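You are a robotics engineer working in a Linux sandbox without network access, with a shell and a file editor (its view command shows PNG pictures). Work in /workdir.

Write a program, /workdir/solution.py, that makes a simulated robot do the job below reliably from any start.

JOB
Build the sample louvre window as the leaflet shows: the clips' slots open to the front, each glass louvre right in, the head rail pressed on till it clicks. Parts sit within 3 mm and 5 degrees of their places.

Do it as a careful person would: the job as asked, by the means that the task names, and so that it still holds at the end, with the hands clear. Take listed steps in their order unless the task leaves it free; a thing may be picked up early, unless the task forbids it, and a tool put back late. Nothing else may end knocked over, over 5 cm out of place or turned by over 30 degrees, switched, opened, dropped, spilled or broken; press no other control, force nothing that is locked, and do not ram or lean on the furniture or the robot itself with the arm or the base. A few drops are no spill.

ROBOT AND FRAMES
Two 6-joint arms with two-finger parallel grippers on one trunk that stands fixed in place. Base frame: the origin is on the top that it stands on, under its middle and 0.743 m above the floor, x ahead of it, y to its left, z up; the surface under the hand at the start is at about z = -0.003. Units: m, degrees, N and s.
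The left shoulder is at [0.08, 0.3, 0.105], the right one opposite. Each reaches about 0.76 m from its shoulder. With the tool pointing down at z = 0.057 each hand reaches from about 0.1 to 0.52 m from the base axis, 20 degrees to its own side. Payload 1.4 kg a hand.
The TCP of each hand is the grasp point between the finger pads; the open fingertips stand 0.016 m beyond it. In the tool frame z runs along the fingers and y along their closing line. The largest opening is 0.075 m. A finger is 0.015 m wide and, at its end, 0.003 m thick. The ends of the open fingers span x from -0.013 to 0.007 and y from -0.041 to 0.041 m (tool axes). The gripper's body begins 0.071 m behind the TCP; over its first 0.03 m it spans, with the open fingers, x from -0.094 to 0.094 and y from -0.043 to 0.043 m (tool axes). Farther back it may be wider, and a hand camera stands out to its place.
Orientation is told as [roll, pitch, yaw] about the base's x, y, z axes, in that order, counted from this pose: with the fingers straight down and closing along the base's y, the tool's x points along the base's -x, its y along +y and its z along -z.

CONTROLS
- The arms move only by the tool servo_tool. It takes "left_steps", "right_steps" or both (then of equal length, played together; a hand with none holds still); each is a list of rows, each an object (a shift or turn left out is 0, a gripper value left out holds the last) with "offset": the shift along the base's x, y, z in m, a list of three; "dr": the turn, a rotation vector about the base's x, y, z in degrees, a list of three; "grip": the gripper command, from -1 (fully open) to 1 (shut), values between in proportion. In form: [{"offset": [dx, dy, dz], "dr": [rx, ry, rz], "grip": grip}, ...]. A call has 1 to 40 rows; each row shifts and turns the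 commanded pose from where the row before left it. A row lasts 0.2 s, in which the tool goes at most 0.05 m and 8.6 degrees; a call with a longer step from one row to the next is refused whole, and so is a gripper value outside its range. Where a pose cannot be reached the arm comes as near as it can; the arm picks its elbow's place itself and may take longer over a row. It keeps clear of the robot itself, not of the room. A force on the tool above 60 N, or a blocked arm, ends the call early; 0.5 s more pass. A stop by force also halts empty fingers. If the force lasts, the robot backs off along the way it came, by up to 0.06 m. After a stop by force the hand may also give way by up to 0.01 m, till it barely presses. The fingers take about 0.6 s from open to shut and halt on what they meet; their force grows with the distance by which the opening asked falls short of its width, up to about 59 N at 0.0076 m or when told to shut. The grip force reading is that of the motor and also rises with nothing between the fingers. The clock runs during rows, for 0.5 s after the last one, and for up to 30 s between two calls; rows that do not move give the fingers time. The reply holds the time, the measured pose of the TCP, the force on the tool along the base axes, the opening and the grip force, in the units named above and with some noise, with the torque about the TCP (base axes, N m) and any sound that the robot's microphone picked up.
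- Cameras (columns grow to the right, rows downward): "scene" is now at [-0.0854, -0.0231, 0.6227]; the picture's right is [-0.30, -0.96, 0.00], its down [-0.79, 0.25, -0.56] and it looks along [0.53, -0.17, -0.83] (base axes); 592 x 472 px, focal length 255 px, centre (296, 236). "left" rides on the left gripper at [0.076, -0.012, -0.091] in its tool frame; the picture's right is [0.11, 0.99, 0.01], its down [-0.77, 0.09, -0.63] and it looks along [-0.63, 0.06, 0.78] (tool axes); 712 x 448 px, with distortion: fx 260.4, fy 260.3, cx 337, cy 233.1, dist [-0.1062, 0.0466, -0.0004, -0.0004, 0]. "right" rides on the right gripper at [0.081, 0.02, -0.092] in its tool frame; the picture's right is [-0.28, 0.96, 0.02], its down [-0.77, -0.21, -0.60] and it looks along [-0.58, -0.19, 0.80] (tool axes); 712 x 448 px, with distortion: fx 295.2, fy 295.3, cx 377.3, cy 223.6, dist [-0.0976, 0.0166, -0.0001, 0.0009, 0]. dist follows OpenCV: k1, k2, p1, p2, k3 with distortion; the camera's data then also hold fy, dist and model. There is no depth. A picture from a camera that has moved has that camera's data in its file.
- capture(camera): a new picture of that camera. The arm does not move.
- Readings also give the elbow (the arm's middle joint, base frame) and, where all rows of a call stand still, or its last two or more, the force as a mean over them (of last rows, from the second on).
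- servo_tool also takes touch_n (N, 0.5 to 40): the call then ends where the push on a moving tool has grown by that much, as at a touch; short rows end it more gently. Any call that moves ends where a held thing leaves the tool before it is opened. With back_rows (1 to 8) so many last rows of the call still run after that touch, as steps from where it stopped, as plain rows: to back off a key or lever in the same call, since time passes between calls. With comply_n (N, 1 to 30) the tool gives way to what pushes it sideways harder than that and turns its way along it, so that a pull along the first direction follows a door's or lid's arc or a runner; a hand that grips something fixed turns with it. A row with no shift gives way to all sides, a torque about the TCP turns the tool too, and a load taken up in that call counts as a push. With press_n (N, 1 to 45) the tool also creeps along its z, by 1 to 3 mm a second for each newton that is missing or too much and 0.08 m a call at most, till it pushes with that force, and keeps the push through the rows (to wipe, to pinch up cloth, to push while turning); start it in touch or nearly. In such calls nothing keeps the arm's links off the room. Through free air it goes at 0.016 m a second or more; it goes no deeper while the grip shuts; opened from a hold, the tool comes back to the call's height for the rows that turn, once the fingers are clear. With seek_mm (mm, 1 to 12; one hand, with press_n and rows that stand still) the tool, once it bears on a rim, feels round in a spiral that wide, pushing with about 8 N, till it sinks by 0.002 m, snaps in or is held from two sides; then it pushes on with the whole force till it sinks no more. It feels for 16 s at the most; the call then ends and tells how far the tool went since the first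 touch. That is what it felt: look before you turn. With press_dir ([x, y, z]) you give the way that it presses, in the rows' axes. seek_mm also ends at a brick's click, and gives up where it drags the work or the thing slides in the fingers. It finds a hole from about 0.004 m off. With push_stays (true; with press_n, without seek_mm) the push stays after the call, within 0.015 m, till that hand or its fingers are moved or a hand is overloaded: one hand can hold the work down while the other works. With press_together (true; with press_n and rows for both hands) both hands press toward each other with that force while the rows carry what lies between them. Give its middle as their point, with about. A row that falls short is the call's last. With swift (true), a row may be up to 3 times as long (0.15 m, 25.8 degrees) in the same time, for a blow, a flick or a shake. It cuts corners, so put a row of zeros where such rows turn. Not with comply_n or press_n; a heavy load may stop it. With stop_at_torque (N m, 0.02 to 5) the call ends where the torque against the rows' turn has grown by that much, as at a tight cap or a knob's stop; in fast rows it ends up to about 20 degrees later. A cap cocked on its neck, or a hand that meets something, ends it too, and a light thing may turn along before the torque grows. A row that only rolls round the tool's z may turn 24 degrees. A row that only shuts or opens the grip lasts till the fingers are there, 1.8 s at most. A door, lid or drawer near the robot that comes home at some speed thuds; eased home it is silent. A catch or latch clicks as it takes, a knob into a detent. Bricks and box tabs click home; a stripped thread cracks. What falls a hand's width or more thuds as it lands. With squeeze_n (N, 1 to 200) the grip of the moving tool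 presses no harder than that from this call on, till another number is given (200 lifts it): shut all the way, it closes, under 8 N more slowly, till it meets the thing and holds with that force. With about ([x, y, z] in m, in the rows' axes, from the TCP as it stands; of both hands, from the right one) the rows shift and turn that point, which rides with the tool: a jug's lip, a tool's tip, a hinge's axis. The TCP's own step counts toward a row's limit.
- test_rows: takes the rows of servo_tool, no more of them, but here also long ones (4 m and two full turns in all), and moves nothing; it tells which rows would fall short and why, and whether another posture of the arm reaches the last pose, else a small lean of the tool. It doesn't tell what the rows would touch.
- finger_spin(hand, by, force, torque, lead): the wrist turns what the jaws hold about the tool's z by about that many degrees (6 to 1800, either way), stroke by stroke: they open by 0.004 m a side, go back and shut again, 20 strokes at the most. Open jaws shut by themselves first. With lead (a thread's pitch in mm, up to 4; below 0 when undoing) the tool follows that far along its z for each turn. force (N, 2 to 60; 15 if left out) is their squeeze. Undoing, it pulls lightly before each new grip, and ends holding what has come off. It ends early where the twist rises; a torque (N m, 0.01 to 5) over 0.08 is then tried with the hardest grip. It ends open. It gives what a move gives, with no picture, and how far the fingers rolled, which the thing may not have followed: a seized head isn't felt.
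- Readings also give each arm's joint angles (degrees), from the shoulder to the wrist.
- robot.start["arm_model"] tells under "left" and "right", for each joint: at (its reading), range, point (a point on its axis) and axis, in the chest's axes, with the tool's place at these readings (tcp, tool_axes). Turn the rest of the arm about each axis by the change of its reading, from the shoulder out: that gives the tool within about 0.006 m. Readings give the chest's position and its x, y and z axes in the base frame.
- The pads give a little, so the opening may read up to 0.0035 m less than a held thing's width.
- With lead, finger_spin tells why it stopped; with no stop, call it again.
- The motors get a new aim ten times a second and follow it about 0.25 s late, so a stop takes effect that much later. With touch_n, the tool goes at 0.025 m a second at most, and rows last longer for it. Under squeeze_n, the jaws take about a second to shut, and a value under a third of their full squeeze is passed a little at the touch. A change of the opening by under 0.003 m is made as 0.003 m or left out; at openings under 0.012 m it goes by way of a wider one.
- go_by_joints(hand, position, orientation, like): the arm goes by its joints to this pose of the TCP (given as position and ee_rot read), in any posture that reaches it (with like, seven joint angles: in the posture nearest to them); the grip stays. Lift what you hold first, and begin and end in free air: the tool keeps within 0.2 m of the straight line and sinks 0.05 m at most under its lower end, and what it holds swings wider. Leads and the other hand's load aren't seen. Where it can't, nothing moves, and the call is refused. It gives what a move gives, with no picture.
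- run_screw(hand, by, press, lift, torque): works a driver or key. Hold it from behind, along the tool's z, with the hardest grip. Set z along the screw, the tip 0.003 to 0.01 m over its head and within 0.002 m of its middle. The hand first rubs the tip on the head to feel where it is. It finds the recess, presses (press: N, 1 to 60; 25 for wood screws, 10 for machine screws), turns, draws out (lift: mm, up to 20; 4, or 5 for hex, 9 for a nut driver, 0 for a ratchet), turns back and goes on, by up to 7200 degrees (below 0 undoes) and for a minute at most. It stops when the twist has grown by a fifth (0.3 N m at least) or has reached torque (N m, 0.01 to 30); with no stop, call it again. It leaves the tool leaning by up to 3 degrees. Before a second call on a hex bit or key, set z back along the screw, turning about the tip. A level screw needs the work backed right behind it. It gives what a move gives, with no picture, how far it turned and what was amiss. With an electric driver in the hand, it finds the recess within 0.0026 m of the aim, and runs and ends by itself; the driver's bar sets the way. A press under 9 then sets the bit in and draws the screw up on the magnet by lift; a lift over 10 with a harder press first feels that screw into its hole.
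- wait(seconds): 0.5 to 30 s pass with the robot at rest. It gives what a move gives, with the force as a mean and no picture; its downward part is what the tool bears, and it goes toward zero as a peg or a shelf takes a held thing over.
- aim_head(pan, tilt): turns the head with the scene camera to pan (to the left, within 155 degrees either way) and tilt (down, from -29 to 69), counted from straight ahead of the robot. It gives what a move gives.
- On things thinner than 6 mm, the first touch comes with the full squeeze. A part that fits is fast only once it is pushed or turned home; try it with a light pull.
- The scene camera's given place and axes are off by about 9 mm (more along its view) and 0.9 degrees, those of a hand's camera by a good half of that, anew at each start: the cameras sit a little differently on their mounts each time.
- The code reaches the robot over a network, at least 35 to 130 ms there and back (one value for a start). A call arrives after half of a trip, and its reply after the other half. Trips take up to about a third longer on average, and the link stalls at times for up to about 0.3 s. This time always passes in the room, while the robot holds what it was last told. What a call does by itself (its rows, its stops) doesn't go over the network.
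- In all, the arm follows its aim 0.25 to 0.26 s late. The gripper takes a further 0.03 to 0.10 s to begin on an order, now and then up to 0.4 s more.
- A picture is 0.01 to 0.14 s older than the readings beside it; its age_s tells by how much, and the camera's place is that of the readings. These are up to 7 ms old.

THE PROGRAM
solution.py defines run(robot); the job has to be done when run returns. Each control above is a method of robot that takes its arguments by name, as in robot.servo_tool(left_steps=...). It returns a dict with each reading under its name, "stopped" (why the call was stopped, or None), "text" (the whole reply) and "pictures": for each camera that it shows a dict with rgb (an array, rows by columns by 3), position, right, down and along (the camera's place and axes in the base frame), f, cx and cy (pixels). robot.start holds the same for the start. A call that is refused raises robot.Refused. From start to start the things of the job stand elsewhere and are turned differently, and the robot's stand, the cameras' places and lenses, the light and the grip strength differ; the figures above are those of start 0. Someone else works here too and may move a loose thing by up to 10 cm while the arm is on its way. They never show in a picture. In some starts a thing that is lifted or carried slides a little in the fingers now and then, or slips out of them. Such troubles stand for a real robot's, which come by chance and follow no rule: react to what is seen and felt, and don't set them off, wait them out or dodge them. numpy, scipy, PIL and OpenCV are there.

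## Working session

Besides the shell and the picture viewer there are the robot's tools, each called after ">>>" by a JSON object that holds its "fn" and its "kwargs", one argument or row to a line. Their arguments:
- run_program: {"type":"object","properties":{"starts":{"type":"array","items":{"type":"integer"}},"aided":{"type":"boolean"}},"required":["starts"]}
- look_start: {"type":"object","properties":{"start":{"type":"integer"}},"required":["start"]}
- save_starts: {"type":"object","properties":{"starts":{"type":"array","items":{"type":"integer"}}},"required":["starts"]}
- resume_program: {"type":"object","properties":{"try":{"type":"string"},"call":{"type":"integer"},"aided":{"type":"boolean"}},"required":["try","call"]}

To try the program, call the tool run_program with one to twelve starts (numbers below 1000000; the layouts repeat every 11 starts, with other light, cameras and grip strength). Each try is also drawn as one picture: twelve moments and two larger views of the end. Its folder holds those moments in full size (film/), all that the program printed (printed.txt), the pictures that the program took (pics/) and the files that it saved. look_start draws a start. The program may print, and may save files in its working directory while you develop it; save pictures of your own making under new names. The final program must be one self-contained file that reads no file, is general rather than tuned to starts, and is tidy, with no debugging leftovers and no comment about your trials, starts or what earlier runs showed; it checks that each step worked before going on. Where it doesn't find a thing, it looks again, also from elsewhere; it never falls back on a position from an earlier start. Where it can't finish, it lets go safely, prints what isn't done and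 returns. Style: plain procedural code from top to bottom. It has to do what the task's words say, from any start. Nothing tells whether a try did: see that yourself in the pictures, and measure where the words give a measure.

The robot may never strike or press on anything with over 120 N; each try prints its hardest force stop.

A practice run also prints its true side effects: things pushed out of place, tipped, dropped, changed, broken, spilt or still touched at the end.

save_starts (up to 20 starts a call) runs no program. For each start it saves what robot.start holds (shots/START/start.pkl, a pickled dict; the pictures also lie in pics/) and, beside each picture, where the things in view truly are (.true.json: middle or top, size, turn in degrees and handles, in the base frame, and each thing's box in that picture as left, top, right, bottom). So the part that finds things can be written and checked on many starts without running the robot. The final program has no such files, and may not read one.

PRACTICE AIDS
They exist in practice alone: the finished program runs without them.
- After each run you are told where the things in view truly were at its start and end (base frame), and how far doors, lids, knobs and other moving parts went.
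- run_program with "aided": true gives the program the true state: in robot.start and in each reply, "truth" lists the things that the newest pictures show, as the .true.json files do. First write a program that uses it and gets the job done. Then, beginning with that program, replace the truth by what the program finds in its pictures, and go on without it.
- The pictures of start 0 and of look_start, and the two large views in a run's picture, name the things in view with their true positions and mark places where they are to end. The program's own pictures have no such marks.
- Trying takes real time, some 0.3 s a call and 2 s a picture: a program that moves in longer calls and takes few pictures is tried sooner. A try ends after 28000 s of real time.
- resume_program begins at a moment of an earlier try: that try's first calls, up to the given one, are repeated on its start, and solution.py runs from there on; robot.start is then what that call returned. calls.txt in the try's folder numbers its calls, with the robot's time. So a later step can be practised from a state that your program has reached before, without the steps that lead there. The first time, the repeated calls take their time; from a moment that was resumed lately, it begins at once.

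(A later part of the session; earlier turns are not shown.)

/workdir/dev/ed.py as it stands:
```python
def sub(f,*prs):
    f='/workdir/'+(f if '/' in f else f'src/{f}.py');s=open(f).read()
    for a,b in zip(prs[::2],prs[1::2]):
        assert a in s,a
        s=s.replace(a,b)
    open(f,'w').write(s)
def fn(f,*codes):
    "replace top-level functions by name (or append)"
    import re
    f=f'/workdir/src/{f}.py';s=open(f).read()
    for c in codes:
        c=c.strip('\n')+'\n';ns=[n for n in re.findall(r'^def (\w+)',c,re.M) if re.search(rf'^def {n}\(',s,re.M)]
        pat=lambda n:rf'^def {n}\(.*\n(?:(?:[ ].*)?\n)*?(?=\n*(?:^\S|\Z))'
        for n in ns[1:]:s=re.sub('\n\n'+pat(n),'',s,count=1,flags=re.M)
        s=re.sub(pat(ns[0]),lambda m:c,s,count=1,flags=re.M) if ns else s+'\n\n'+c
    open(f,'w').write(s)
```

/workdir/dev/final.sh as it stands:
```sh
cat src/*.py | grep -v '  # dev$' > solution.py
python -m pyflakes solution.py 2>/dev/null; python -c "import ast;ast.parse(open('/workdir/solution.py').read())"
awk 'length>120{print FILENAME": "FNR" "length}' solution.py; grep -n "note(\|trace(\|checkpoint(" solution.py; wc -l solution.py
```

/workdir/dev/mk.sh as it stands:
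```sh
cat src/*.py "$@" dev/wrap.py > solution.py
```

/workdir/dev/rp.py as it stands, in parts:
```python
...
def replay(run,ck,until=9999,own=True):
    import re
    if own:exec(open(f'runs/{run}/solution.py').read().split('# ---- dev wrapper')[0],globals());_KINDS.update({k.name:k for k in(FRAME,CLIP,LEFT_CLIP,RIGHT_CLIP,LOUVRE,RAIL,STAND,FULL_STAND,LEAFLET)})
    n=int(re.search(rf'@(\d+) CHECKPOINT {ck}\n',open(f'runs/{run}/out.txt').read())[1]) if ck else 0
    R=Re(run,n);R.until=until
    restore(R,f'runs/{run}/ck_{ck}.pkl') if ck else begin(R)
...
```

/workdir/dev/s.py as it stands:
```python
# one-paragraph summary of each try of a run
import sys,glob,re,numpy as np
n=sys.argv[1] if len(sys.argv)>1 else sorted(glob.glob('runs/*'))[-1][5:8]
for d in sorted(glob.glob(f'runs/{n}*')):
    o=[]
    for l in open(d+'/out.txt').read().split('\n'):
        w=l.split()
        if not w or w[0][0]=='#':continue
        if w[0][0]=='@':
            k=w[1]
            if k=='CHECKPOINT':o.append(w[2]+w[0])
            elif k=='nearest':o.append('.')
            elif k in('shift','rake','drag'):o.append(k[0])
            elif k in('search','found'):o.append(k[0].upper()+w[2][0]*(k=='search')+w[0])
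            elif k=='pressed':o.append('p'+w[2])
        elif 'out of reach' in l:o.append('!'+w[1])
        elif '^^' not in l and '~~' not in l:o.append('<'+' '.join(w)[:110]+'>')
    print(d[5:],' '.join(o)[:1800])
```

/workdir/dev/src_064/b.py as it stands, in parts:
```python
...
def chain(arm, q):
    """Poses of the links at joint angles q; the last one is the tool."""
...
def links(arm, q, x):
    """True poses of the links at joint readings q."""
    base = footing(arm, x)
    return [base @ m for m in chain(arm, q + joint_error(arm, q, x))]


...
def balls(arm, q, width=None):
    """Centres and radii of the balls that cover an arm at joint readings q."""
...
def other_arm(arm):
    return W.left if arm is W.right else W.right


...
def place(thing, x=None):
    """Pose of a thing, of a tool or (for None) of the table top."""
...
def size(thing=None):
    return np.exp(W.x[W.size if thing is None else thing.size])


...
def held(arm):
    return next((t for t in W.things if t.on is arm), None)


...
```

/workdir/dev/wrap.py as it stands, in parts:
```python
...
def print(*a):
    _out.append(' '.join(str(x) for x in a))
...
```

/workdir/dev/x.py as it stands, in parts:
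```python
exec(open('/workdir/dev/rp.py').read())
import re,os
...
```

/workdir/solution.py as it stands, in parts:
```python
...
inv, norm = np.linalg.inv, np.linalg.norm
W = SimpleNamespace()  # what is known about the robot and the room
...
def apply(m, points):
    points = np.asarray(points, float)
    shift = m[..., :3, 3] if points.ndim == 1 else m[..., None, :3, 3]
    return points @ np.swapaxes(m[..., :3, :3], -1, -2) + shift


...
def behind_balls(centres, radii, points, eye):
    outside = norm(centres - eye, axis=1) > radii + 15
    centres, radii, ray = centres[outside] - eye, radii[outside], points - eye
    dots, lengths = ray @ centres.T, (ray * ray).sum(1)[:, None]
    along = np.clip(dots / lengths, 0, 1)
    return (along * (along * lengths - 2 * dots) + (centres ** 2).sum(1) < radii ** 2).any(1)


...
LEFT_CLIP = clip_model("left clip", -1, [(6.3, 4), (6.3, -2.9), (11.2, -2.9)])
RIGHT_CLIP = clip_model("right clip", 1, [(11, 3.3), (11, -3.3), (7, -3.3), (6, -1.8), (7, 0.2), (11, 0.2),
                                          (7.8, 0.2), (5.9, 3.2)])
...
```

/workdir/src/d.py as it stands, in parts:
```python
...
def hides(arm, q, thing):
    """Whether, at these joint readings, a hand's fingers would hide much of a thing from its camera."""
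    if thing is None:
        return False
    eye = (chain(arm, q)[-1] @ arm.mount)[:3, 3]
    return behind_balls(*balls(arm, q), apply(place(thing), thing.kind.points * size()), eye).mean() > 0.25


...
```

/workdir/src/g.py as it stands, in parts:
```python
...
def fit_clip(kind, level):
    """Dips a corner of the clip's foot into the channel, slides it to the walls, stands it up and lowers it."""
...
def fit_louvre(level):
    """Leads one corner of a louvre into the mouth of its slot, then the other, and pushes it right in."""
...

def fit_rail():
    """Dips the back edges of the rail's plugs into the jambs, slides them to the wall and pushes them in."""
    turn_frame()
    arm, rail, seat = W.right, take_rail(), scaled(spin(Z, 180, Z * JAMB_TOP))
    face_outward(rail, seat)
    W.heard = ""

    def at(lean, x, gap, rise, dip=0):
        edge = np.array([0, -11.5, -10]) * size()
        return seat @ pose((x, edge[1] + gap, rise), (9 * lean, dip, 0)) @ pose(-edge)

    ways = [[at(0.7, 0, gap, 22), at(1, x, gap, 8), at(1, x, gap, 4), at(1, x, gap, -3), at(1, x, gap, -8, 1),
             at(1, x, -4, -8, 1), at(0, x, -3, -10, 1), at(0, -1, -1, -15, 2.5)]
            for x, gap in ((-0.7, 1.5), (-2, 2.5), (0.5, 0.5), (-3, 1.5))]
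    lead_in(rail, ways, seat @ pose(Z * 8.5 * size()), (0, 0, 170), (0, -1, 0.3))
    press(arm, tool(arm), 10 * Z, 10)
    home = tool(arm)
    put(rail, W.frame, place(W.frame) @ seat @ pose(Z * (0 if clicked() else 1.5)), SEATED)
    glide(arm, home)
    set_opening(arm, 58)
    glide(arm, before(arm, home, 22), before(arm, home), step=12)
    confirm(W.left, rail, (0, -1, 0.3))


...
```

```bash
cd /workdir && cat > /tmp/e.py <<'E'
exec(open('/workdir/dev/ed.py').read())
sub('d','eye = (chain(arm, q)[-1] @ arm.mount)','eye = (links(arm, q, W.x)[-1] @ arm.mount)')
E
python /tmp/e.py; cat > /tmp/a.py <<'E'
exec(open('/workdir/dev/rp.py').read())
new_look,new_hides=look,hides
for r,ck,f in (('89','L3','fit_clip(RIGHT_CLIP,3)'),('89','R0','fit_louvre(0)'),('84','R0','fit_louvre(0)'),('84','R3','fit_louvre(3)'),('84','G3','fit_rail()'),('79','G3','fit_rail()'),('79','R3','fit_louvre(3)'),('79','G2','fit_clip(LEFT_CLIP,3)'),('84','L0','fit_clip(RIGHT_CLIP,0)')):
    replay('064_start'+r,ck)
    def note(*a):pass
    _w=watch
    def watch(arm,*a):
        global look,travel,take
        part=held(other_arm(arm));out=[]
        def travel(arm,q):
            eye = (links(arm, q, W.x)[-1] @ arm.mount)[:3, 3]
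            out.append((round(behind_balls(*balls(arm, q), apply(place(part), part.kind.points * size()), eye).mean(),2),apply(inv(place(W.frame)),eye).round()));return True
        take=lambda a:1
        _w(arm,*a);look=new_look;t=time.time();_w(arm,*a);print(r,f,out,round(time.time()-t,1));raise End
    try: eval(f)
    except End: pass
E
python /tmp/a.py | sed 's/np.float64//g;s/array//g'
```

```text
89 fit_clip(RIGHT_CLIP,3) [((0.88), ([ 105., -255.,  260.])), ((0.0), ([  87., -200.,  251.]))] 0.0
89 fit_louvre(0) [((0.0), ([  24., -105.,  323.])), ((0.0), ([  3., -76., 284.]))] 0.0
84 fit_louvre(0) [((0.0), ([-31., -87., 293.])), ((0.0), ([  1., -69., 321.]))] 0.0
84 fit_louvre(3) [((0.0), ([ 57., -69., 427.])), ((0.0), ([ 49., -52., 427.]))] 0.0
84 fit_rail() [((0.36), ([  18., -250.,  274.])), ((0.19), ([  20., -264.,  241.]))] 0.0
79 fit_rail() [((0.09), ([  -0., -224.,  256.])), ((0.05), ([   3., -244.,  226.]))] 0.0
79 fit_louvre(3) [((0.0), ([ 60., -17., 388.])), ((0.0), ([ 19., -75., 442.]))] 0.0
79 fit_clip(LEFT_CLIP,3) [((0.28), ([ -37., -237.,  272.])), ((0.0), ([ -45., -243.,  290.]))] 0.0
84 fit_clip(RIGHT_CLIP,0) [((0.0), ([ 102., -239.,  330.])), ((0.2), ([  89., -257.,  291.]))] 0.0
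```

```bash
cd /workdir && sh dev/final.sh; cp solution.py dev/final_069.py; sh dev/mk.sh dev/t0.py; rm -f ck_x.pkl; df -h . | tail -1
```

```text
2112 solution.py
/dev/vda        252G  7.8G   74G  10% /
```

>>> {"fn": "run_program", "kwargs": {
  "starts": [80,91,92,93,94,95,96,97,98,99,100,101]
}}

```text
start 80: the program ran to its end; ended at 1260 s after 645 calls; force stops 0; side effects: none; picture: runs/069_start80/film.png
truly, at the start (base frame, m): louvre frame middle [0.484, -0.154, 0.101], turned 48.0 degrees; left blade clip middle [0.679, -0.245, 0.013], turned 29.0 degrees; right blade clip middle [0.696, -0.39, 0.013], turned 84.0 degrees; glass louvre middle [0.367, 0.176, 0.038], turned 149.0 degrees; left blade clip middle [0.363, -0.044, 0.013], turned -173.0 degrees; right blade clip middle [0.603, -0.192, 0.013], turned -36.0 degrees; glass louvre middle [0.346, 0.141, 0.038], turned 149.0 degrees; left blade clip middle [0.115, -0.09, 0.013], turned 148.0 degrees; right blade clip middle [0.225, -0.051, 0.013], turned 123.0 degrees; glass louvre middle [0.324, 0.106, 0.038], turned 149.0 degrees; left blade clip middle [0.166, 0.038, 0.013], turned 21.0 degrees; right blade clip middle [0.567, -0.297, 0.013], turned 10.0 degrees; glass louvre middle [0.303, 0.071, 0.038], turned 149.0 degrees; head rail middle [0.743, -0.197, 0.006], turned 145.0 degrees; blade stand middle [0.335, 0.123, 0.006], turned 149.0 degrees; leaflet middle [0.531, -0.508, 0.116], turned 156.0 degrees
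truly, at the end (base frame, m): louvre frame middle [0.334, -0.153, 0.101], turned -152.0 degrees; left blade clip middle [0.433, -0.101, 0.177], turned -152.0 degrees; right blade clip middle [0.235, -0.205, 0.177], turned -153.0 degrees; glass louvre middle [0.328, -0.138, 0.183], turned -152.0 degrees; left blade clip middle [0.432, -0.101, 0.048], turned -151.0 degrees; right blade clip middle [0.235, -0.204, 0.091], turned -152.0 degrees; glass louvre middle [0.327, -0.138, 0.14], turned -152.0 degrees; left blade clip middle [0.433, -0.101, 0.091], turned -152.0 degrees; right blade clip middle [0.235, -0.204, 0.134], turned -152.0 degrees; glass louvre middle [0.328, -0.138, 0.097], turned -152.0 degrees; left blade clip middle [0.433, -0.101, 0.134], turned -152.0 degrees; right blade clip middle [0.236, -0.205, 0.048], turned -153.0 degrees; glass louvre middle [0.327, -0.139, 0.054], turned -152.0 degrees; head rail middle [0.334, -0.153, 0.214], turned -152.0 degrees; blade stand middle [0.335, 0.123, 0.006], turned 149.0 degrees; leaflet middle [0.531, -0.508, 0.116], turned 156.0 degrees

start 91: the program ran to its end; ended at 1193 s after 626 calls; force stops 0; side effects: none; picture: runs/069_start91/film.png
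truly, at the start (base frame, m): louvre frame middle [0.484, -0.154, 0.101], turned 48.0 degrees; left blade clip middle [0.679, -0.245, 0.013], turned 29.0 degrees; right blade clip middle [0.696, -0.39, 0.013], turned 84.0 degrees; glass louvre middle [0.367, 0.176, 0.038], turned 149.0 degrees; left blade clip middle [0.363, -0.044, 0.013], turned -173.0 degrees; right blade clip middle [0.603, -0.192, 0.013], turned -36.0 degrees; glass louvre middle [0.346, 0.141, 0.038], turned 149.0 degrees; left blade clip middle [0.115, -0.09, 0.013], turned 148.0 degrees; right blade clip middle [0.225, -0.051, 0.013], turned 123.0 degrees; glass louvre middle [0.324, 0.106, 0.038], turned 149.0 degrees; left blade clip middle [0.166, 0.038, 0.013], turned 21.0 degrees; right blade clip middle [0.567, -0.297, 0.013], turned 10.0 degrees; glass louvre middle [0.303, 0.071, 0.038], turned 149.0 degrees; head rail middle [0.743, -0.197, 0.006], turned 145.0 degrees; blade stand middle [0.335, 0.123, 0.006], turned 149.0 degrees; leaflet middle [0.531, -0.508, 0.116], turned 156.0 degrees
truly, at the end (base frame, m): louvre frame middle [0.325, -0.158, 0.101], turned -151.0 degrees; left blade clip middle [0.423, -0.105, 0.177], turned -151.0 degrees; right blade clip middle [0.227, -0.212, 0.177], turned -152.0 degrees; glass louvre middle [0.318, -0.144, 0.183], turned -151.0 degrees; right blade clip middle [0.227, -0.212, 0.134], turned -152.0 degrees; glass louvre middle [0.317, -0.145, 0.14], turned -151.0 degrees; left blade clip middle [0.423, -0.105, 0.091], turned -151.0 degrees; right blade clip middle [0.227, -0.212, 0.091], turned -151.0 degrees; glass louvre middle [0.318, -0.144, 0.097], turned -151.0 degrees; left blade clip middle [0.422, -0.105, 0.134],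 turned -151.0 degrees; right blade clip middle [0.227, -0.212, 0.048], turned -151.0 degrees; glass louvre middle [0.318, -0.144, 0.054], turned -151.0 degrees; head rail middle [0.325, -0.158, 0.214], turned -151.0 degrees; blade stand middle [0.335, 0.123, 0.006], turned 149.0 degrees; leaflet middle [0.531, -0.508, 0.116], turned 156.0 degrees

start 92: the program ran to its end; ended at 1022 s after 569 calls; force stops 0; side effects: none; picture: runs/069_start92/film.png
truly, at the start (base frame, m): louvre frame middle [0.426, -0.136, 0.106], turned -148.0 degrees; left blade clip middle [0.116, -0.092, 0.02], turned -83.0 degrees; right blade clip middle [0.424, -0.289, 0.02], turned 97.0 degrees; glass louvre middle [0.33, 0.216, 0.045], turned 124.0 degrees; left blade clip middle [0.198, 0.036, 0.02], turned -73.0 degrees; right blade clip middle [0.489, -0.412, 0.02], turned -38.0 degrees; glass louvre middle [0.297, 0.193, 0.045], turned 124.0 degrees; left blade clip middle [0.238, -0.051, 0.02], turned -46.0 degrees; right blade clip middle [0.584, -0.377, 0.02], turned -58.0 degrees; glass louvre middle [0.264, 0.17, 0.045], turned 124.0 degrees; left blade clip middle [0.366, -0.002, 0.02], turned 127.0 degrees; right blade clip middle [0.544, -0.475, 0.02], turned -73.0 degrees; glass louvre middle [0.23, 0.147, 0.045], turned 124.0 degrees; head rail middle [0.661, -0.315, 0.012], turned 97.0 degrees; blade stand middle [0.28, 0.181, 0.013], turned 124.0 degrees; leaflet middle [0.378, -0.553, 0.131], turned 125.0 degrees
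truly, at the end (base frame, m): louvre frame middle [0.35, -0.167, 0.106], turned -155.0 degrees; left blade clip middle [0.449, -0.121, 0.096], turned -154.0 degrees; right blade clip middle [0.251, -0.215, 0.054], turned -156.0 degrees; glass louvre middle [0.344, -0.152, 0.187], turned -154.0 degrees; left blade clip middle [0.449, -0.12, 0.054], turned -154.0 degrees; right blade clip middle [0.251, -0.215, 0.096], turned -156.0 degrees; glass louvre middle [0.344, -0.152, 0.144], turned -155.0 degrees; left blade clip middle [0.449, -0.12, 0.139], turned -155.0 degrees; right blade clip middle [0.251, -0.215, 0.181], turned -154.0 degrees; glass louvre middle [0.343, -0.153, 0.102], turned -154.0 degrees; left blade clip middle [0.449, -0.12, 0.181], turned -154.0 degrees; right blade clip middle [0.251, -0.214, 0.139], turned -155.0 degrees; glass louvre middle [0.344, -0.153, 0.06], turned -154.0 degrees; head rail middle [0.35, -0.167, 0.217], turned 25.0 degrees; blade stand middle [0.28, 0.181, 0.013], turned 124.0 degrees; leaflet middle [0.378, -0.553, 0.131], turned 125.0 degrees

start 93: the program ran to its end; ended at 1107 s after 578 calls; force stops 0; side effects: none; picture: runs/069_start93/film.png
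truly, at the start (base frame, m): louvre frame middle [0.34, -0.15, 0.085], turned 165.0 degrees; left blade clip middle [0.572, -0.242, 0.009], turned 176.0 degrees; right blade clip middle [0.659, -0.22, 0.009], turned -13.0 degrees; glass louvre middle [0.339, 0.203, 0.031], turned 130.0 degrees; left blade clip middle [0.189, 0.036, 0.009], turned 6.0 degrees; right blade clip middle [0.145, 0.106, 0.009], turned 147.0 degrees; glass louvre middle [0.312, 0.18, 0.031], turned 130.0 degrees; left blade clip middle [0.677, -0.297, 0.009], turned -71.0 degrees; right blade clip middle [0.514, -0.371, 0.009], turned -67.0 degrees; glass louvre middle [0.285, 0.157, 0.031], turned 130.0 degrees; left blade clip middle [0.122, -0.087, 0.009], turned -59.0 degrees; right blade clip middle [0.133, -0.028, 0.009], turned 90.0 degrees; glass louvre middle [0.258, 0.135, 0.031], turned 130.0 degrees; head rail middle [0.682, -0.065, 0.003], turned 153.0 degrees; blade stand middle [0.298, 0.169, 0.003], turned 130.0 degrees; leaflet middle [0.446, -0.549, 0.118], turned 143.0 degrees
truly, at the end (base frame, m): louvre frame middle [0.346, -0.151, 0.085], turned -156.0 degrees; left blade clip middle [0.433, -0.113, 0.076], turned -155.0 degrees; right blade clip middle [0.258, -0.191, 0.15], turned -157.0 degrees; glass louvre middle [0.341, -0.139, 0.155], turned -156.0 degrees; left blade clip middle [0.434, -0.112, 0.113], turned -156.0 degrees; right blade clip middle [0.258, -0.191, 0.076], turned -156.0 degrees; glass louvre middle [0.341, -0.139, 0.118], turned -156.0 degrees; left blade clip middle [0.434, -0.112, 0.15], turned -156.0 degrees; right blade clip middle [0.258, -0.191, 0.113], turned -157.0 degrees; glass louvre middle [0.34, -0.139, 0.081], turned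 -156.0 degrees; left blade clip middle [0.433, -0.112, 0.039], turned -156.0 degrees; right blade clip middle [0.258, -0.19, 0.039], turned -156.0 degrees; glass louvre middle [0.341, -0.138, 0.044], turned -156.0 degrees; head rail middle [0.346, -0.151, 0.182], turned 24.0 degrees; blade stand middle [0.298, 0.169, 0.003], turned 130.0 degrees; leaflet middle [0.446, -0.549, 0.118], turned 143.0 degrees

start 94: the program ran to its end; ended at 1121 s after 608 calls; force stops 0; side effects: none; picture: runs/069_start94/film.png
truly, at the start (base frame, m): louvre frame middle [0.376, -0.174, 0.092], turned -161.0 degrees; left blade clip middle [0.561, -0.319, 0.013], turned 125.0 degrees; right blade clip middle [0.23, -0.11, 0.013], turned 132.0 degrees; glass louvre middle [0.323, 0.215, 0.036], turned 136.0 degrees; left blade clip middle [0.145, -0.129, 0.013], turned -83.0 degrees; right blade clip middle [0.488, -0.472, 0.013], turned 99.0 degrees; glass louvre middle [0.297, 0.188, 0.036], turned 136.0 degrees; left blade clip middle [0.127, -0.046, 0.013], turned -104.0 degrees; right blade clip middle [0.623, -0.405, 0.013], turned -46.0 degrees; glass louvre middle [0.271, 0.161, 0.036], turned 136.0 degrees; left blade clip middle [0.223, 0.024, 0.013], turned 152.0 degrees; right blade clip middle [0.479, -0.405, 0.013], turned -46.0 degrees; glass louvre middle [0.245, 0.135, 0.036], turned 136.0 degrees; head rail middle [0.663, -0.294, 0.006], turned 120.0 degrees; leaflet middle [0.378, -0.605, 0.124], turned 135.0 degrees; blade stand middle [0.284, 0.175, 0.006], turned 136.0 degrees
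truly, at the end (base frame, m): louvre frame middle [0.372, -0.143, 0.092], turned -151.0 degrees; left blade clip middle [0.46, -0.094, 0.044], turned -151.0 degrees; right blade clip middle [0.284, -0.192, 0.083], turned -152.0 degrees; glass louvre middle [0.366, -0.13, 0.166], turned -151.0 degrees; left blade clip middle [0.46, -0.094, 0.122], turned -151.0 degrees; right blade clip middle [0.284, -0.192, 0.044], turned -152.0 degrees; glass louvre middle [0.366, -0.13, 0.127], turned -151.0 degrees; left blade clip middle [0.46, -0.095, 0.161], turned -151.0 degrees; right blade clip middle [0.284, -0.192, 0.161], turned -152.0 degrees; glass louvre middle [0.366, -0.13, 0.089], turned -151.0 degrees; left blade clip middle [0.46, -0.094, 0.083], turned -151.0 degrees; right blade clip middle [0.284, -0.192, 0.122], turned -151.0 degrees; glass louvre middle [0.366, -0.13, 0.05], turned -151.0 degrees; head rail middle [0.372, -0.143, 0.194], turned -151.0 degrees; blade stand middle [0.284, 0.175, 0.006], turned 136.0 degrees; leaflet middle [0.378, -0.605, 0.124], turned 135.0 degrees

start 95: the program ran to its end; ended at 826 s after 476 calls; force stops 0; side effects: none; picture: runs/069_start95/film.png
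truly, at the start (base frame, m): louvre frame middle [0.442, -0.13, 0.108], turned -134.0 degrees; left blade clip middle [0.526, -0.267, 0.021], turned 68.0 degrees; right blade clip middle [0.267, -0.16, 0.021], turned 174.0 degrees; glass louvre middle [0.308, 0.221, 0.046], turned 141.0 degrees; left blade clip middle [0.657, -0.392, 0.021], turned 129.0 degrees; right blade clip middle [0.548, -0.378, 0.021], turned -124.0 degrees; glass louvre middle [0.282, 0.189, 0.046], turned 141.0 degrees; left blade clip middle [0.348, -0.082, 0.021], turned -56.0 degrees; right blade clip middle [0.598, -0.311, 0.021], turned -42.0 degrees; glass louvre middle [0.256, 0.158, 0.046], turned 141.0 degrees; left blade clip middle [0.265, 0.017, 0.021], turned -48.0 degrees; right blade clip middle [0.174, -0.023, 0.021], turned 135.0 degrees; glass louvre middle [0.231, 0.126, 0.046], turned 141.0 degrees; head rail middle [0.71, -0.16, 0.013], turned 177.0 degrees; blade stand middle [0.269, 0.174, 0.014], turned 141.0 degrees; leaflet middle [0.415, -0.509, 0.128], turned 133.0 degrees
truly, at the end (base frame, m): louvre frame middle [0.384, -0.151, 0.108], turned -149.0 degrees; left blade clip middle [0.526, -0.267, 0.021], turned 68.0 degrees; right blade clip middle [0.465, -0.325, 0.021], turned 159.0 degrees; glass louvre middle [0.308, 0.221, 0.046], turned 141.0 degrees; left blade clip middle [0.657, -0.392, 0.021], turned 129.0 degrees; right blade clip middle [0.548, -0.378, 0.021], turned -124.0 degrees; glass louvre middle [0.282, 0.189, 0.046], turned 141.0 degrees; left blade clip middle [0.12, 0.077, 0.021], turned -80.0 degrees; right blade clip middle [0.598, -0.311, 0.021], turned -42.0 degrees; glass louvre middle [0.256, 0.158, 0.046], turned 141.0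 degrees; left blade clip middle [0.265, 0.017, 0.021], turned -48.0 degrees; right blade clip middle [0.174, -0.023, 0.021], turned 135.0 degrees; glass louvre middle [0.231, 0.126, 0.046], turned 141.0 degrees; head rail middle [0.71, -0.16, 0.013], turned 177.0 degrees; blade stand middle [0.269, 0.174, 0.014], turned 141.0 degrees; leaflet middle [0.415, -0.509, 0.128], turned 133.0 degrees

start 96: the program ran to its end; ended at 1264 s after 663 calls; force stops 0; side effects: none; picture: runs/069_start96/film.png
truly, at the start (base frame, m): louvre frame middle [0.423, -0.032, 0.093], turned -107.0 degrees; left blade clip middle [0.493, -0.299, 0.016], turned 116.0 degrees; right blade clip middle [0.112, -0.078, 0.016], turned 112.0 degrees; glass louvre middle [0.257, 0.225, 0.038], turned 126.0 degrees; left blade clip middle [0.336, 0.094, 0.016], turned -19.0 degrees; right blade clip middle [0.575, -0.398, 0.016], turned -39.0 degrees; glass louvre middle [0.228, 0.204, 0.038], turned 126.0 degrees; left blade clip middle [0.129, 0.109, 0.016], turned -28.0 degrees; right blade clip middle [0.176, -0.123, 0.016], turned -159.0 degrees; glass louvre middle [0.198, 0.183, 0.038], turned 126.0 degrees; left blade clip middle [0.612, -0.275, 0.016], turned 152.0 degrees; right blade clip middle [0.523, -0.243, 0.016], turned -29.0 degrees; glass louvre middle [0.169, 0.162, 0.038], turned 126.0 degrees; head rail middle [0.712, -0.199, 0.009], turned 121.0 degrees; blade stand middle [0.213, 0.194, 0.009], turned 126.0 degrees; leaflet middle [0.449, -0.53, 0.122], turned 142.0 degrees
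truly, at the end (base frame, m): louvre frame middle [0.387, -0.142, 0.093], turned -157.0 degrees; left blade clip middle [0.477, -0.104, 0.122], turned -157.0 degrees; right blade clip middle [0.297, -0.181, 0.084], turned -157.0 degrees; glass louvre middle [0.382, -0.129, 0.052], turned -157.0 degrees; left blade clip middle [0.477, -0.104, 0.16], turned -157.0 degrees; right blade clip middle [0.297, -0.181, 0.16], turned -157.0 degrees; glass louvre middle [0.382, -0.129, 0.089], turned -157.0 degrees; left blade clip middle [0.477, -0.104, 0.084], turned -157.0 degrees; right blade clip middle [0.297, -0.181, 0.046], turned -157.0 degrees; glass louvre middle [0.382, -0.129, 0.127], turned -157.0 degrees; left blade clip middle [0.477, -0.104, 0.046], turned -157.0 degrees; right blade clip middle [0.297, -0.181, 0.122], turned -157.0 degrees; glass louvre middle [0.383, -0.129, 0.165], turned -157.0 degrees; head rail middle [0.387, -0.142, 0.192], turned 23.0 degrees; blade stand middle [0.212, 0.193, 0.009], turned 126.0 degrees; leaflet middle [0.449, -0.53, 0.122], turned 142.0 degrees

start 97: the program ran to its end; ended at 1198 s after 613 calls; force stops 0; side effects: none; picture: runs/069_start97/film.png
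truly, at the start (base frame, m): louvre frame middle [0.399, -0.141, 0.087], turned 71.0 degrees; left blade clip middle [0.586, -0.157, 0.012], turned 168.0 degrees; right blade clip middle [0.209, -0.006, 0.012], turned 146.0 degrees; glass louvre middle [0.274, 0.23, 0.034], turned 144.0 degrees; left blade clip middle [0.149, 0.048, 0.012], turned 148.0 degrees; right blade clip middle [0.772, -0.285, 0.012], turned 159.0 degrees; glass louvre middle [0.253, 0.201, 0.034], turned 144.0 degrees; left blade clip middle [0.224, -0.122, 0.012], turned 132.0 degrees; right blade clip middle [0.672, -0.31, 0.012], turned 130.0 degrees; glass louvre middle [0.232, 0.173, 0.034], turned 144.0 degrees; left blade clip middle [0.325, -0.032, 0.012], turned 135.0 degrees; right blade clip middle [0.556, -0.361, 0.012], turned 145.0 degrees; glass louvre middle [0.212, 0.144, 0.034], turned 144.0 degrees; head rail middle [0.711, -0.089, 0.006], turned 158.0 degrees; leaflet middle [0.453, -0.487, 0.123], turned 143.0 degrees; blade stand middle [0.243, 0.187, 0.006], turned 144.0 degrees
truly, at the end (base frame, m): louvre frame middle [0.339, -0.128, 0.087], turned -145.0 degrees; left blade clip middle [0.417, -0.074, 0.152], turned -145.0 degrees; right blade clip middle [0.261, -0.182, 0.079], turned -145.0 degrees; glass louvre middle [0.332, -0.116, 0.157], turned 35.0 degrees; left blade clip middle [0.417, -0.074, 0.115], turned -145.0 degrees; right blade clip middle [0.26, -0.182, 0.152], turned -145.0 degrees; glass louvre middle [0.331, -0.117, 0.121], turned 35.0 degrees; left blade clip middle [0.417, -0.074, 0.079], turned -145.0 degrees; right blade clip middle [0.261, -0.182, 0.115], turned -145.0 degrees; glass louvre middle [0.331, -0.117, 0.047], turned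 35.0 degrees; left blade clip middle [0.417, -0.074, 0.042], turned -145.0 degrees; right blade clip middle [0.261, -0.182, 0.042], turned -146.0 degrees; glass louvre middle [0.332, -0.116, 0.084], turned 35.0 degrees; head rail middle [0.339, -0.128, 0.184], turned 35.0 degrees; blade stand middle [0.242, 0.186, 0.006], turned 144.0 degrees; leaflet middle [0.453, -0.487, 0.123], turned 143.0 degrees

start 98: the program ran to its end; ended at 1330 s after 679 calls; force stops 0; side effects: none; picture: runs/069_start98/film.png
truly, at the start (base frame, m): louvre frame middle [0.426, -0.134, 0.099], turned 63.0 degrees; left blade clip middle [0.666, -0.35, 0.016], turned -27.0 degrees; right blade clip middle [0.703, -0.272, 0.016], turned -43.0 degrees; glass louvre middle [0.374, 0.205, 0.039], turned 157.0 degrees; left blade clip middle [0.243, 0.011, 0.016], turned -24.0 degrees; right blade clip middle [0.178, 0.122, 0.016], turned 0.0 degrees; glass louvre middle [0.359, 0.169, 0.039], turned 157.0 degrees; left blade clip middle [0.064, -0.09, 0.016], turned 166.0 degrees; right blade clip middle [0.626, -0.221, 0.016], turned 28.0 degrees; glass louvre middle [0.343, 0.133, 0.039], turned 157.0 degrees; left blade clip middle [0.249, -0.111, 0.016], turned -171.0 degrees; right blade clip middle [0.565, -0.303, 0.016], turned 152.0 degrees; glass louvre middle [0.328, 0.097, 0.039], turned 157.0 degrees; head rail middle [0.751, -0.153, 0.008], turned 112.0 degrees; blade stand middle [0.351, 0.151, 0.009], turned 157.0 degrees; leaflet middle [0.568, -0.527, 0.127], turned 134.0 degrees
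truly, at the end (base frame, m): louvre frame middle [0.339, -0.15, 0.099], turned -154.0 degrees; left blade clip middle [0.435, -0.103, 0.171], turned -154.0 degrees; right blade clip middle [0.244, -0.197, 0.171], turned -155.0 degrees; glass louvre middle [0.334, -0.136, 0.177], turned -154.0 degrees; left blade clip middle [0.435, -0.103, 0.13], turned -154.0 degrees; right blade clip middle [0.245, -0.197, 0.089], turned -155.0 degrees; glass louvre middle [0.334, -0.136, 0.136], turned -154.0 degrees; left blade clip middle [0.434, -0.103, 0.089], turned -154.0 degrees; right blade clip middle [0.245, -0.197, 0.13], turned -155.0 degrees; glass louvre middle [0.333, -0.136, 0.095], turned -154.0 degrees; left blade clip middle [0.435, -0.103, 0.049], turned -154.0 degrees; right blade clip middle [0.245, -0.197, 0.049], turned -155.0 degrees; glass louvre middle [0.334, -0.136, 0.054], turned -154.0 degrees; head rail middle [0.339, -0.15, 0.206], turned 26.0 degrees; blade stand middle [0.351, 0.151, 0.009], turned 157.0 degrees

start 99: the program ran to its end; ended at 1047 s after 561 calls; force stops 0; side effects: none; picture: runs/069_start99/film.png
truly, at the start (base frame, m): louvre frame middle [0.322, -0.164, 0.094], turned -155.0 degrees; left blade clip middle [0.518, -0.406, 0.016], turned -76.0 degrees; right blade clip middle [0.069, -0.081, 0.016], turned 124.0 degrees; glass louvre middle [0.33, 0.125, 0.038], turned 129.0 degrees; left blade clip middle [0.12, -0.133, 0.016], turned 130.0 degrees; right blade clip middle [0.395, -0.431, 0.016], turned -87.0 degrees; glass louvre middle [0.301, 0.102, 0.038], turned 129.0 degrees; left blade clip middle [0.107, 0.095, 0.016], turned -42.0 degrees; right blade clip middle [0.165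, -0.047, 0.016], turned -6.0 degrees; glass louvre middle [0.273, 0.079, 0.038], turned 129.0 degrees; left blade clip middle [0.415, -0.51, 0.016], turned 135.0 degrees; right blade clip middle [0.367, -0.327, 0.016], turned 93.0 degrees; glass louvre middle [0.245, 0.056, 0.038], turned 129.0 degrees; head rail middle [0.605, -0.337, 0.009], turned 111.0 degrees; blade stand middle [0.287, 0.09, 0.009], turned 129.0 degrees; leaflet middle [0.264, -0.601, 0.129], turned 128.0 degrees
truly, at the end (base frame, m): louvre frame middle [0.363, -0.124, 0.094], turned -151.0 degrees; left blade clip middle [0.45, -0.076, 0.161], turned -151.0 degrees; right blade clip middle [0.277, -0.173, 0.085], turned -152.0 degrees; glass louvre middle [0.357, -0.112, 0.052], turned -151.0 degrees; left blade clip middle [0.45, -0.076, 0.123], turned -151.0 degrees; right blade clip middle [0.277, -0.173, 0.161], turned -151.0 degrees; glass louvre middle [0.357, -0.112, 0.09], turned -151.0 degrees; left blade clip middle [0.45, -0.076, 0.085], turned -151.0 degrees; right blade clip middle [0.277, -0.173, 0.123], turned -151.0 degrees; glass louvre middle [0.357, -0.111, 0.128], turned -151.0 degrees; left blade clip middle [0.45, -0.076, 0.046], turned -151.0 degrees; right blade clip middle [0.277, -0.173, 0.046], turned -152.0 degrees; glass louvre middle [0.357, -0.111, 0.167], turned -151.0 degrees; head rail middle [0.363, -0.124, 0.194], turned -151.0 degrees; blade stand middle [0.287, 0.09, 0.009], turned 129.0 degrees; leaflet middle [0.264, -0.601, 0.129], turned 128.0 degrees

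start 100: the program ran to its end; ended at 1092 s after 581 calls; force stops 0; side effects: none; picture: runs/069_start100/film.png
truly, at the start (base frame, m): louvre frame middle [0.349, -0.213, 0.093], turned 141.0 degrees; left blade clip middle [0.62, -0.27, 0.017], turned 45.0 degrees; right blade clip middle [0.699, -0.33, 0.017], turned -64.0 degrees; glass louvre middle [0.239, 0.205, 0.039], turned 141.0 degrees; left blade clip middle [0.352, 0.044, 0.017], turned -70.0 degrees; right blade clip middle [0.211, 0.011, 0.017], turned 125.0 degrees; glass louvre middle [0.217, 0.177, 0.039], turned 141.0 degrees; left blade clip middle [0.541, -0.288, 0.017], turned -176.0 degrees; right blade clip middle [0.205, -0.112, 0.017], turned 156.0 degrees; glass louvre middle [0.195, 0.15, 0.039], turned 141.0 degrees; left blade clip middle [0.105, -0.019, 0.017], turned 157.0 degrees; right blade clip middle [0.627, -0.396, 0.017], turned 139.0 degrees; glass louvre middle [0.173, 0.122, 0.039], turned 141.0 degrees; head rail middle [0.737, -0.149, 0.01], turned -73.0 degrees; blade stand middle [0.206, 0.163, 0.011], turned 141.0 degrees; leaflet middle [0.493, -0.552, 0.142], turned 141.0 degrees
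truly, at the end (base frame, m): louvre frame middle [0.382, -0.15, 0.093], turned -150.0 degrees; left blade clip middle [0.465, -0.103, 0.158], turned -150.0 degrees; right blade clip middle [0.299, -0.198, 0.158], turned -152.0 degrees; glass louvre middle [0.376, -0.138, 0.089], turned -150.0 degrees; left blade clip middle [0.465, -0.103, 0.121], turned -150.0 degrees; right blade clip middle [0.298, -0.198, 0.121], turned -150.0 degrees; glass louvre middle [0.376, -0.138, 0.052], turned -150.0 degrees; left blade clip middle [0.465, -0.103, 0.047], turned -150.0 degrees; right blade clip middle [0.299, -0.198, 0.084], turned -150.0 degrees; glass louvre middle [0.376, -0.138, 0.126], turned -150.0 degrees; left blade clip middle [0.465, -0.103, 0.084], turned -150.0 degrees; right blade clip middle [0.299, -0.198, 0.047], turned -150.0 degrees; glass louvre middle [0.376, -0.138, 0.163], turned -150.0 degrees; head rail middle [0.382, -0.15, 0.19], turned -150.0 degrees; blade stand middle [0.206, 0.163, 0.011], turned 141.0 degrees; leaflet middle [0.493, -0.552, 0.142], turned 141.0 degrees

start 101: the program ran to its end; ended at 981 s after 522 calls; force stops 0; side effects: none; picture: runs/069_start101/film.png
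truly, at the start (base frame, m): louvre frame middle [0.31, -0.101, 0.092], turned -129.0 degrees; left blade clip middle [0.571, -0.282, 0.017], turned 13.0 degrees; right blade clip middle [0.197, 0.025, 0.017], turned -53.0 degrees; glass louvre middle [0.305, 0.206, 0.038], turned 124.0 degrees; left blade clip middle [0.63, -0.231, 0.017], turned 149.0 degrees; right blade clip middle [0.568, -0.392, 0.017], turned 120.0 degrees; glass louvre middle [0.276, 0.186, 0.038], turned 124.0 degrees; left blade clip middle [0.073, 0.11, 0.017], turned 137.0 degrees; right blade clip middle [0.452, -0.237, 0.017], turned -34.0 degrees; glass louvre middle [0.247, 0.167, 0.038], turned 124.0 degrees; left blade clip middle [0.094, -0.119, 0.017], turned -121.0 degrees; right blade clip middle [0.128, 0.022, 0.017], turned 159.0 degrees; glass louvre middle [0.218, 0.147, 0.038], turned 124.0 degrees; head rail middle [0.647, -0.128, 0.01], turned 154.0 degrees; blade stand middle [0.262, 0.177, 0.01], turned 124.0 degrees; leaflet middle [0.524, -0.554, 0.121], turned 150.0 degrees
truly, at the end (base frame, m): louvre frame middle [0.343, -0.136, 0.092], turned -148.0 degrees; left blade clip middle [0.424, -0.086, 0.156], turned -148.0 degrees; right blade clip middle [0.262, -0.187, 0.12], turned -149.0 degrees; glass louvre middle [0.337, -0.124, 0.161], turned 32.0 degrees; left blade clip middle [0.424, -0.086, 0.12], turned -147.0 degrees; right blade clip middle [0.262, -0.187, 0.046], turned -148.0 degrees; glass louvre middle [0.335, -0.125, 0.125], turned 32.0 degrees; left blade clip middle [0.424, -0.086, 0.083], turned -147.0 degrees; right blade clip middle [0.262, -0.186, 0.156], turned -148.0 degrees; glass louvre middle [0.335, -0.125, 0.088], turned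 32.0 degrees; left blade clip middle [0.424, -0.086, 0.046], turned -148.0 degrees; right blade clip middle [0.262, -0.187, 0.083], turned -148.0 degrees; glass louvre middle [0.335, -0.125, 0.051], turned 32.0 degrees; head rail middle [0.343, -0.136, 0.188], turned -148.0 degrees; blade stand middle [0.262, 0.177, 0.01], turned 124.0 degrees; leaflet middle [0.524, -0.554, 0.121], turned 150.0 degrees
```

```bash
cd /workdir && python dev/s.py 069 | sed -E 's/ [LRG][0-3]@[0-9]+//g; s/<cpu.*//; s/<The window is built.>/OK/' | cut -c1-900; sed -n '/CHECKPOINT frame/,$p' runs/069_start95/out.txt | head -50 | sed 's/  */ /g' | cut -c1-100
```

```text
069_start100 survey@40 d frame@52 . . <!! 113 ['thud']> . s . . . s . s . . s s . . . s . . r Sh@528 F@532 . p12 <!! 572 ['snap']> p28 OK 
069_start101 survey@41 d frame@53 s . . . s . . . s Sl@266 F@272 . . . s . s . . s . <!! 509 ['snap']> p12 OK 
069_start80 survey@44 s s d Sf@76 F@83 s d d d frame@139 . . <!! 195 ['thud']> . s . . . s . s . . s s . s . . r Sh@586 F@590 . . p12 <!! 636 ['snap']> p8 OK 
069_start91 survey@48 s s d d frame@102 . . <!! 160 ['thud']> . s . s . . s . s . . s s . s . . r Sh@564 F@568 . p12 <!! 614 ['snap']> p40 OK 
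069_start92 survey@45 d frame@59 . s . . s . s . . s . s . . s . s . . r Sh@516 F@520 . p12 <!! 560 ['snap']> p24 OK 
069_start93 survey@42 d frame@55 . s Sr@91 F@97 s . <!! 138 ['thud']> . . s . . s . s . . s . . s . . s s Sh@530 F@534 . p12 <!! 569 ['snap']> p16 OK 
069_start94 survey@39 s d d d d d d frame@153 . . . . . . . s . . s . s . . r Sh@569 F@573 . <!! 595 ['snap']> p12 OK 
069_start95 survey@44 s s d d d d d d <Trying again: the frame can't be turned toward the hands> Sf@146 F@150 d d d d d d Sf@224 F@228 <Trying again: the frame can't be turned toward the hands> Sf@230 F@234 d d d d d d <Trying again: the frame can't be turned toward the hands> Sf@310 F@314 d d d d d d <Trying again: the frame can't be turned toward the hands> Sf@393 F@397 d d d d d d <The window is not finished: the frame can't be turned toward the hands. Parts found but not fitted: ['head rai> 
069_start96 survey@74 d d frame@102 . . . s . . s . . s . s <Trying again: the right clip or the frame is out of place> Sf@399 F@402 . . s . s . . r Sh@592 F@596 s . p12 <!! 654 ['snap']> p40 OK 
069_start97 survey@44 s s d Sf@76 F@83 d d frame@108 . . . . . . . s . s . . s . r Sr@470 F@473 . . d d s . p12 <!! 604 ['snap']> p20 OK 
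069_start98 survey@45 s d d frame@85 . . <!! 140 ['thud']> . s . s . <!! 266 ['stopped in row 6 (left hand): the held thing left the tool; the commanded pose is now the measured on> <Trying again: the louvre slipped out of the fingers> Sf@268 F@275 Sl@275 F@280 . s . s s . . s s . r <short [ 4.31 0.02 10.19 0.15 -1.28 -0.04]> r Sr@514 F@518 s s . . r Sh@616 F@622 s . <!! 663 ['snap']> p12 OK 
069_start99 survey@40 d frame@54 . . . . s . . s . s . . s . s . . Sh@478 F@484 s Sh@487 F@493 s . p12 <!! 552 ['snap']> p36 OK 
```

```bash
cd /workdir && for s in 95 94; do echo == $s; sed -n '/CHECKPOINT survey/,$p' runs/069_start$s/out.txt | grep "frame\|drag\|way\|!!" | head -38 | sed 's/  */ /g;s/frame80/F/' | cut -c1-80; done
```

```text
== 95
 @44 way [ 327.57 -119.52] -134.06614096504 -146.00000000000003 2
 @72 drag 25
 #75 r F m0.50 n752 s4
 @77 picked frame 32.300000000000004 [ 0.8 -0.73 0.93 -0.03 0.07 0.03]
 #78 r F m0.48 n591 s2
 #80 r F m0.30 n557 s2
 @80 dragged False [-89.53 6.69 -28.23 1.65 13.22 1.36]
 #84 r F m0.55 n791 s71
 @84 dragged [ 74.57 -28.06 0.18 0.03 -0.02 -2.32]
 @84 way [ 327.35 -119.67] -148.31970876005659 -146.00000000000003 0
 @84 drag 25
 #87 r F m0.53 n772 s1
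 @89 picked frame 32.300000000000004 [ 0.07 -0.2 -0.47 -0.13 0.23 0.26]
 #90 r F m0.52 n565 s1
 #92 r F m0.29 n567 s8
 @92 dragged False [-88.25 6.93 -28.74 1.91 12.23 1.33]
 #96 r F m0.56 n815 s67
 @96 dragged [ 75.26 -28.11 -0.08 0.02 -0.03 -2.45]
 @96 way [ 327.34 -119.68] -148.4481608467175 -146.00000000000003 0
 @96 drag 25
 #99 r F m0.53 n772 s1
 @101 picked frame 32.300000000000004 [-1.26 -0.77 0.92 -0.27 0.42 0.21]
 #102 r F m0.50 n569 s1
 #104 r F m0.28 n566 s11
 @104 dragged False [-87.93 8.01 -28.82 1.72 12.06 1.61]
 #108 r F m0.57 n764 s67
 @108 dragged [ 75.74 -28.6 -0.06 0.02 -0.03 -2.64]
 @108 way [ 327.34 -119.68] -148.63883839184305 -146.00000000000003 0
 @108 drag 25
 #111 r F m0.53 n764 s1
 @113 picked frame 32.300000000000004 [ 0.02 -0.27 -0.03 -0.12 0.12 0.06]
 #114 r F m0.51 n571 s0
 #116 r F m0.32 n559 s8
 @116 dragged False [-87.02 9.2 -28.37 1.95 12.1 1.75]
 #120 r F m0.54 n784 s67
 @120 dragged [ 75.09 -28.7 -0.05 0.02 -0.02 -2.91]
 @120 way [ 327.34 -119.68] -148.91395759847543 -146.00000000000003 0
 @120 drag 25
== 94
 @39 way [ 358.78 -127.5 ] -160.54361466303115 -149.99999999999997 1
 @54 drag 25
 #57 r F m0.57 n748 s1
 @60 picked frame 29.2 [-0.83 -0.23 1. -0.09 0.11 -0.15]
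 #61 r F m0.63 n534 s1
 #63 r F m0.54 n575 s190
 @63 dragged True [-15.08 36.46 -3.17 3.38 1.62 7.74]
 #65 r F m0.41 n592 s9
 @65 dragged False [-11.76 14.75 -5.1 5.21 3. 0.22]
 #69 r F m0.64 n718 s1
 @69 dragged [ 15.09 -20.71 0.12 0.01 -0.01 -1.74]
 @69 way [ 358.78 -127.5 ] -151.74463608346437 -149.99999999999997 0
 @69 drag 25
 #72 r F m0.52 n753 s1
 @74 picked frame 29.2 [-0.41 0.37 2.61 -0.15 -0.15 0.13]
 #75 r F m0.59 n568 s0
 #77 r F m0.46 n567 s1
 @77 dragged True [-14.16 17.85 -3.46 1.88 1.74 1.65]
 #79 r F m0.53 n568 s395
 @79 dragged True [-10.79 16.71 -3.75 4.67 2.11 0.8 ]
 #81 r F m0.50 n573 s5
 @81 dragged True [-10.8 14. -6.55 6.64 3.64 0.39]
 #86 r F m0.56 n802 s1
 @86 dragged [ 13.68 -16.3 -0.08 0.01 0. -0.33]
 @86 way [ 358.78 -127.5 ] -150.33351142094975 -149.99999999999997 0
 @86 drag 25
 #89 r F m0.53 n730 s2
 @91 picked frame 29.2 [-2.14 -0.85 0.58 0.08 0.16 0.2 ]
 #92 r F m0.57 n592 s1
 #94 r F m0.56 n588 s42
 @94 dragged True [-12.26 14.42 -2.72 2.83 1.5 0.27]
 #96 r F m0.56 n582 s77
 @96 dragged True [-10.48 14.35 -4.95 5.03 2.54 0.22]
 #98 r F m0.51 n575 s54
 @98 dragged True [-9.54 13.66 -6.71 6.66 3.47 0.19]
 #103 r F m0.61 n806 s1
 @103 dragged [ 13.62 -16.09 0.05 0.01 -0. -0.28]
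 @103 way [ 358.78 -127.5 ] -150.28438092532554 -149.99999999999997 0
```

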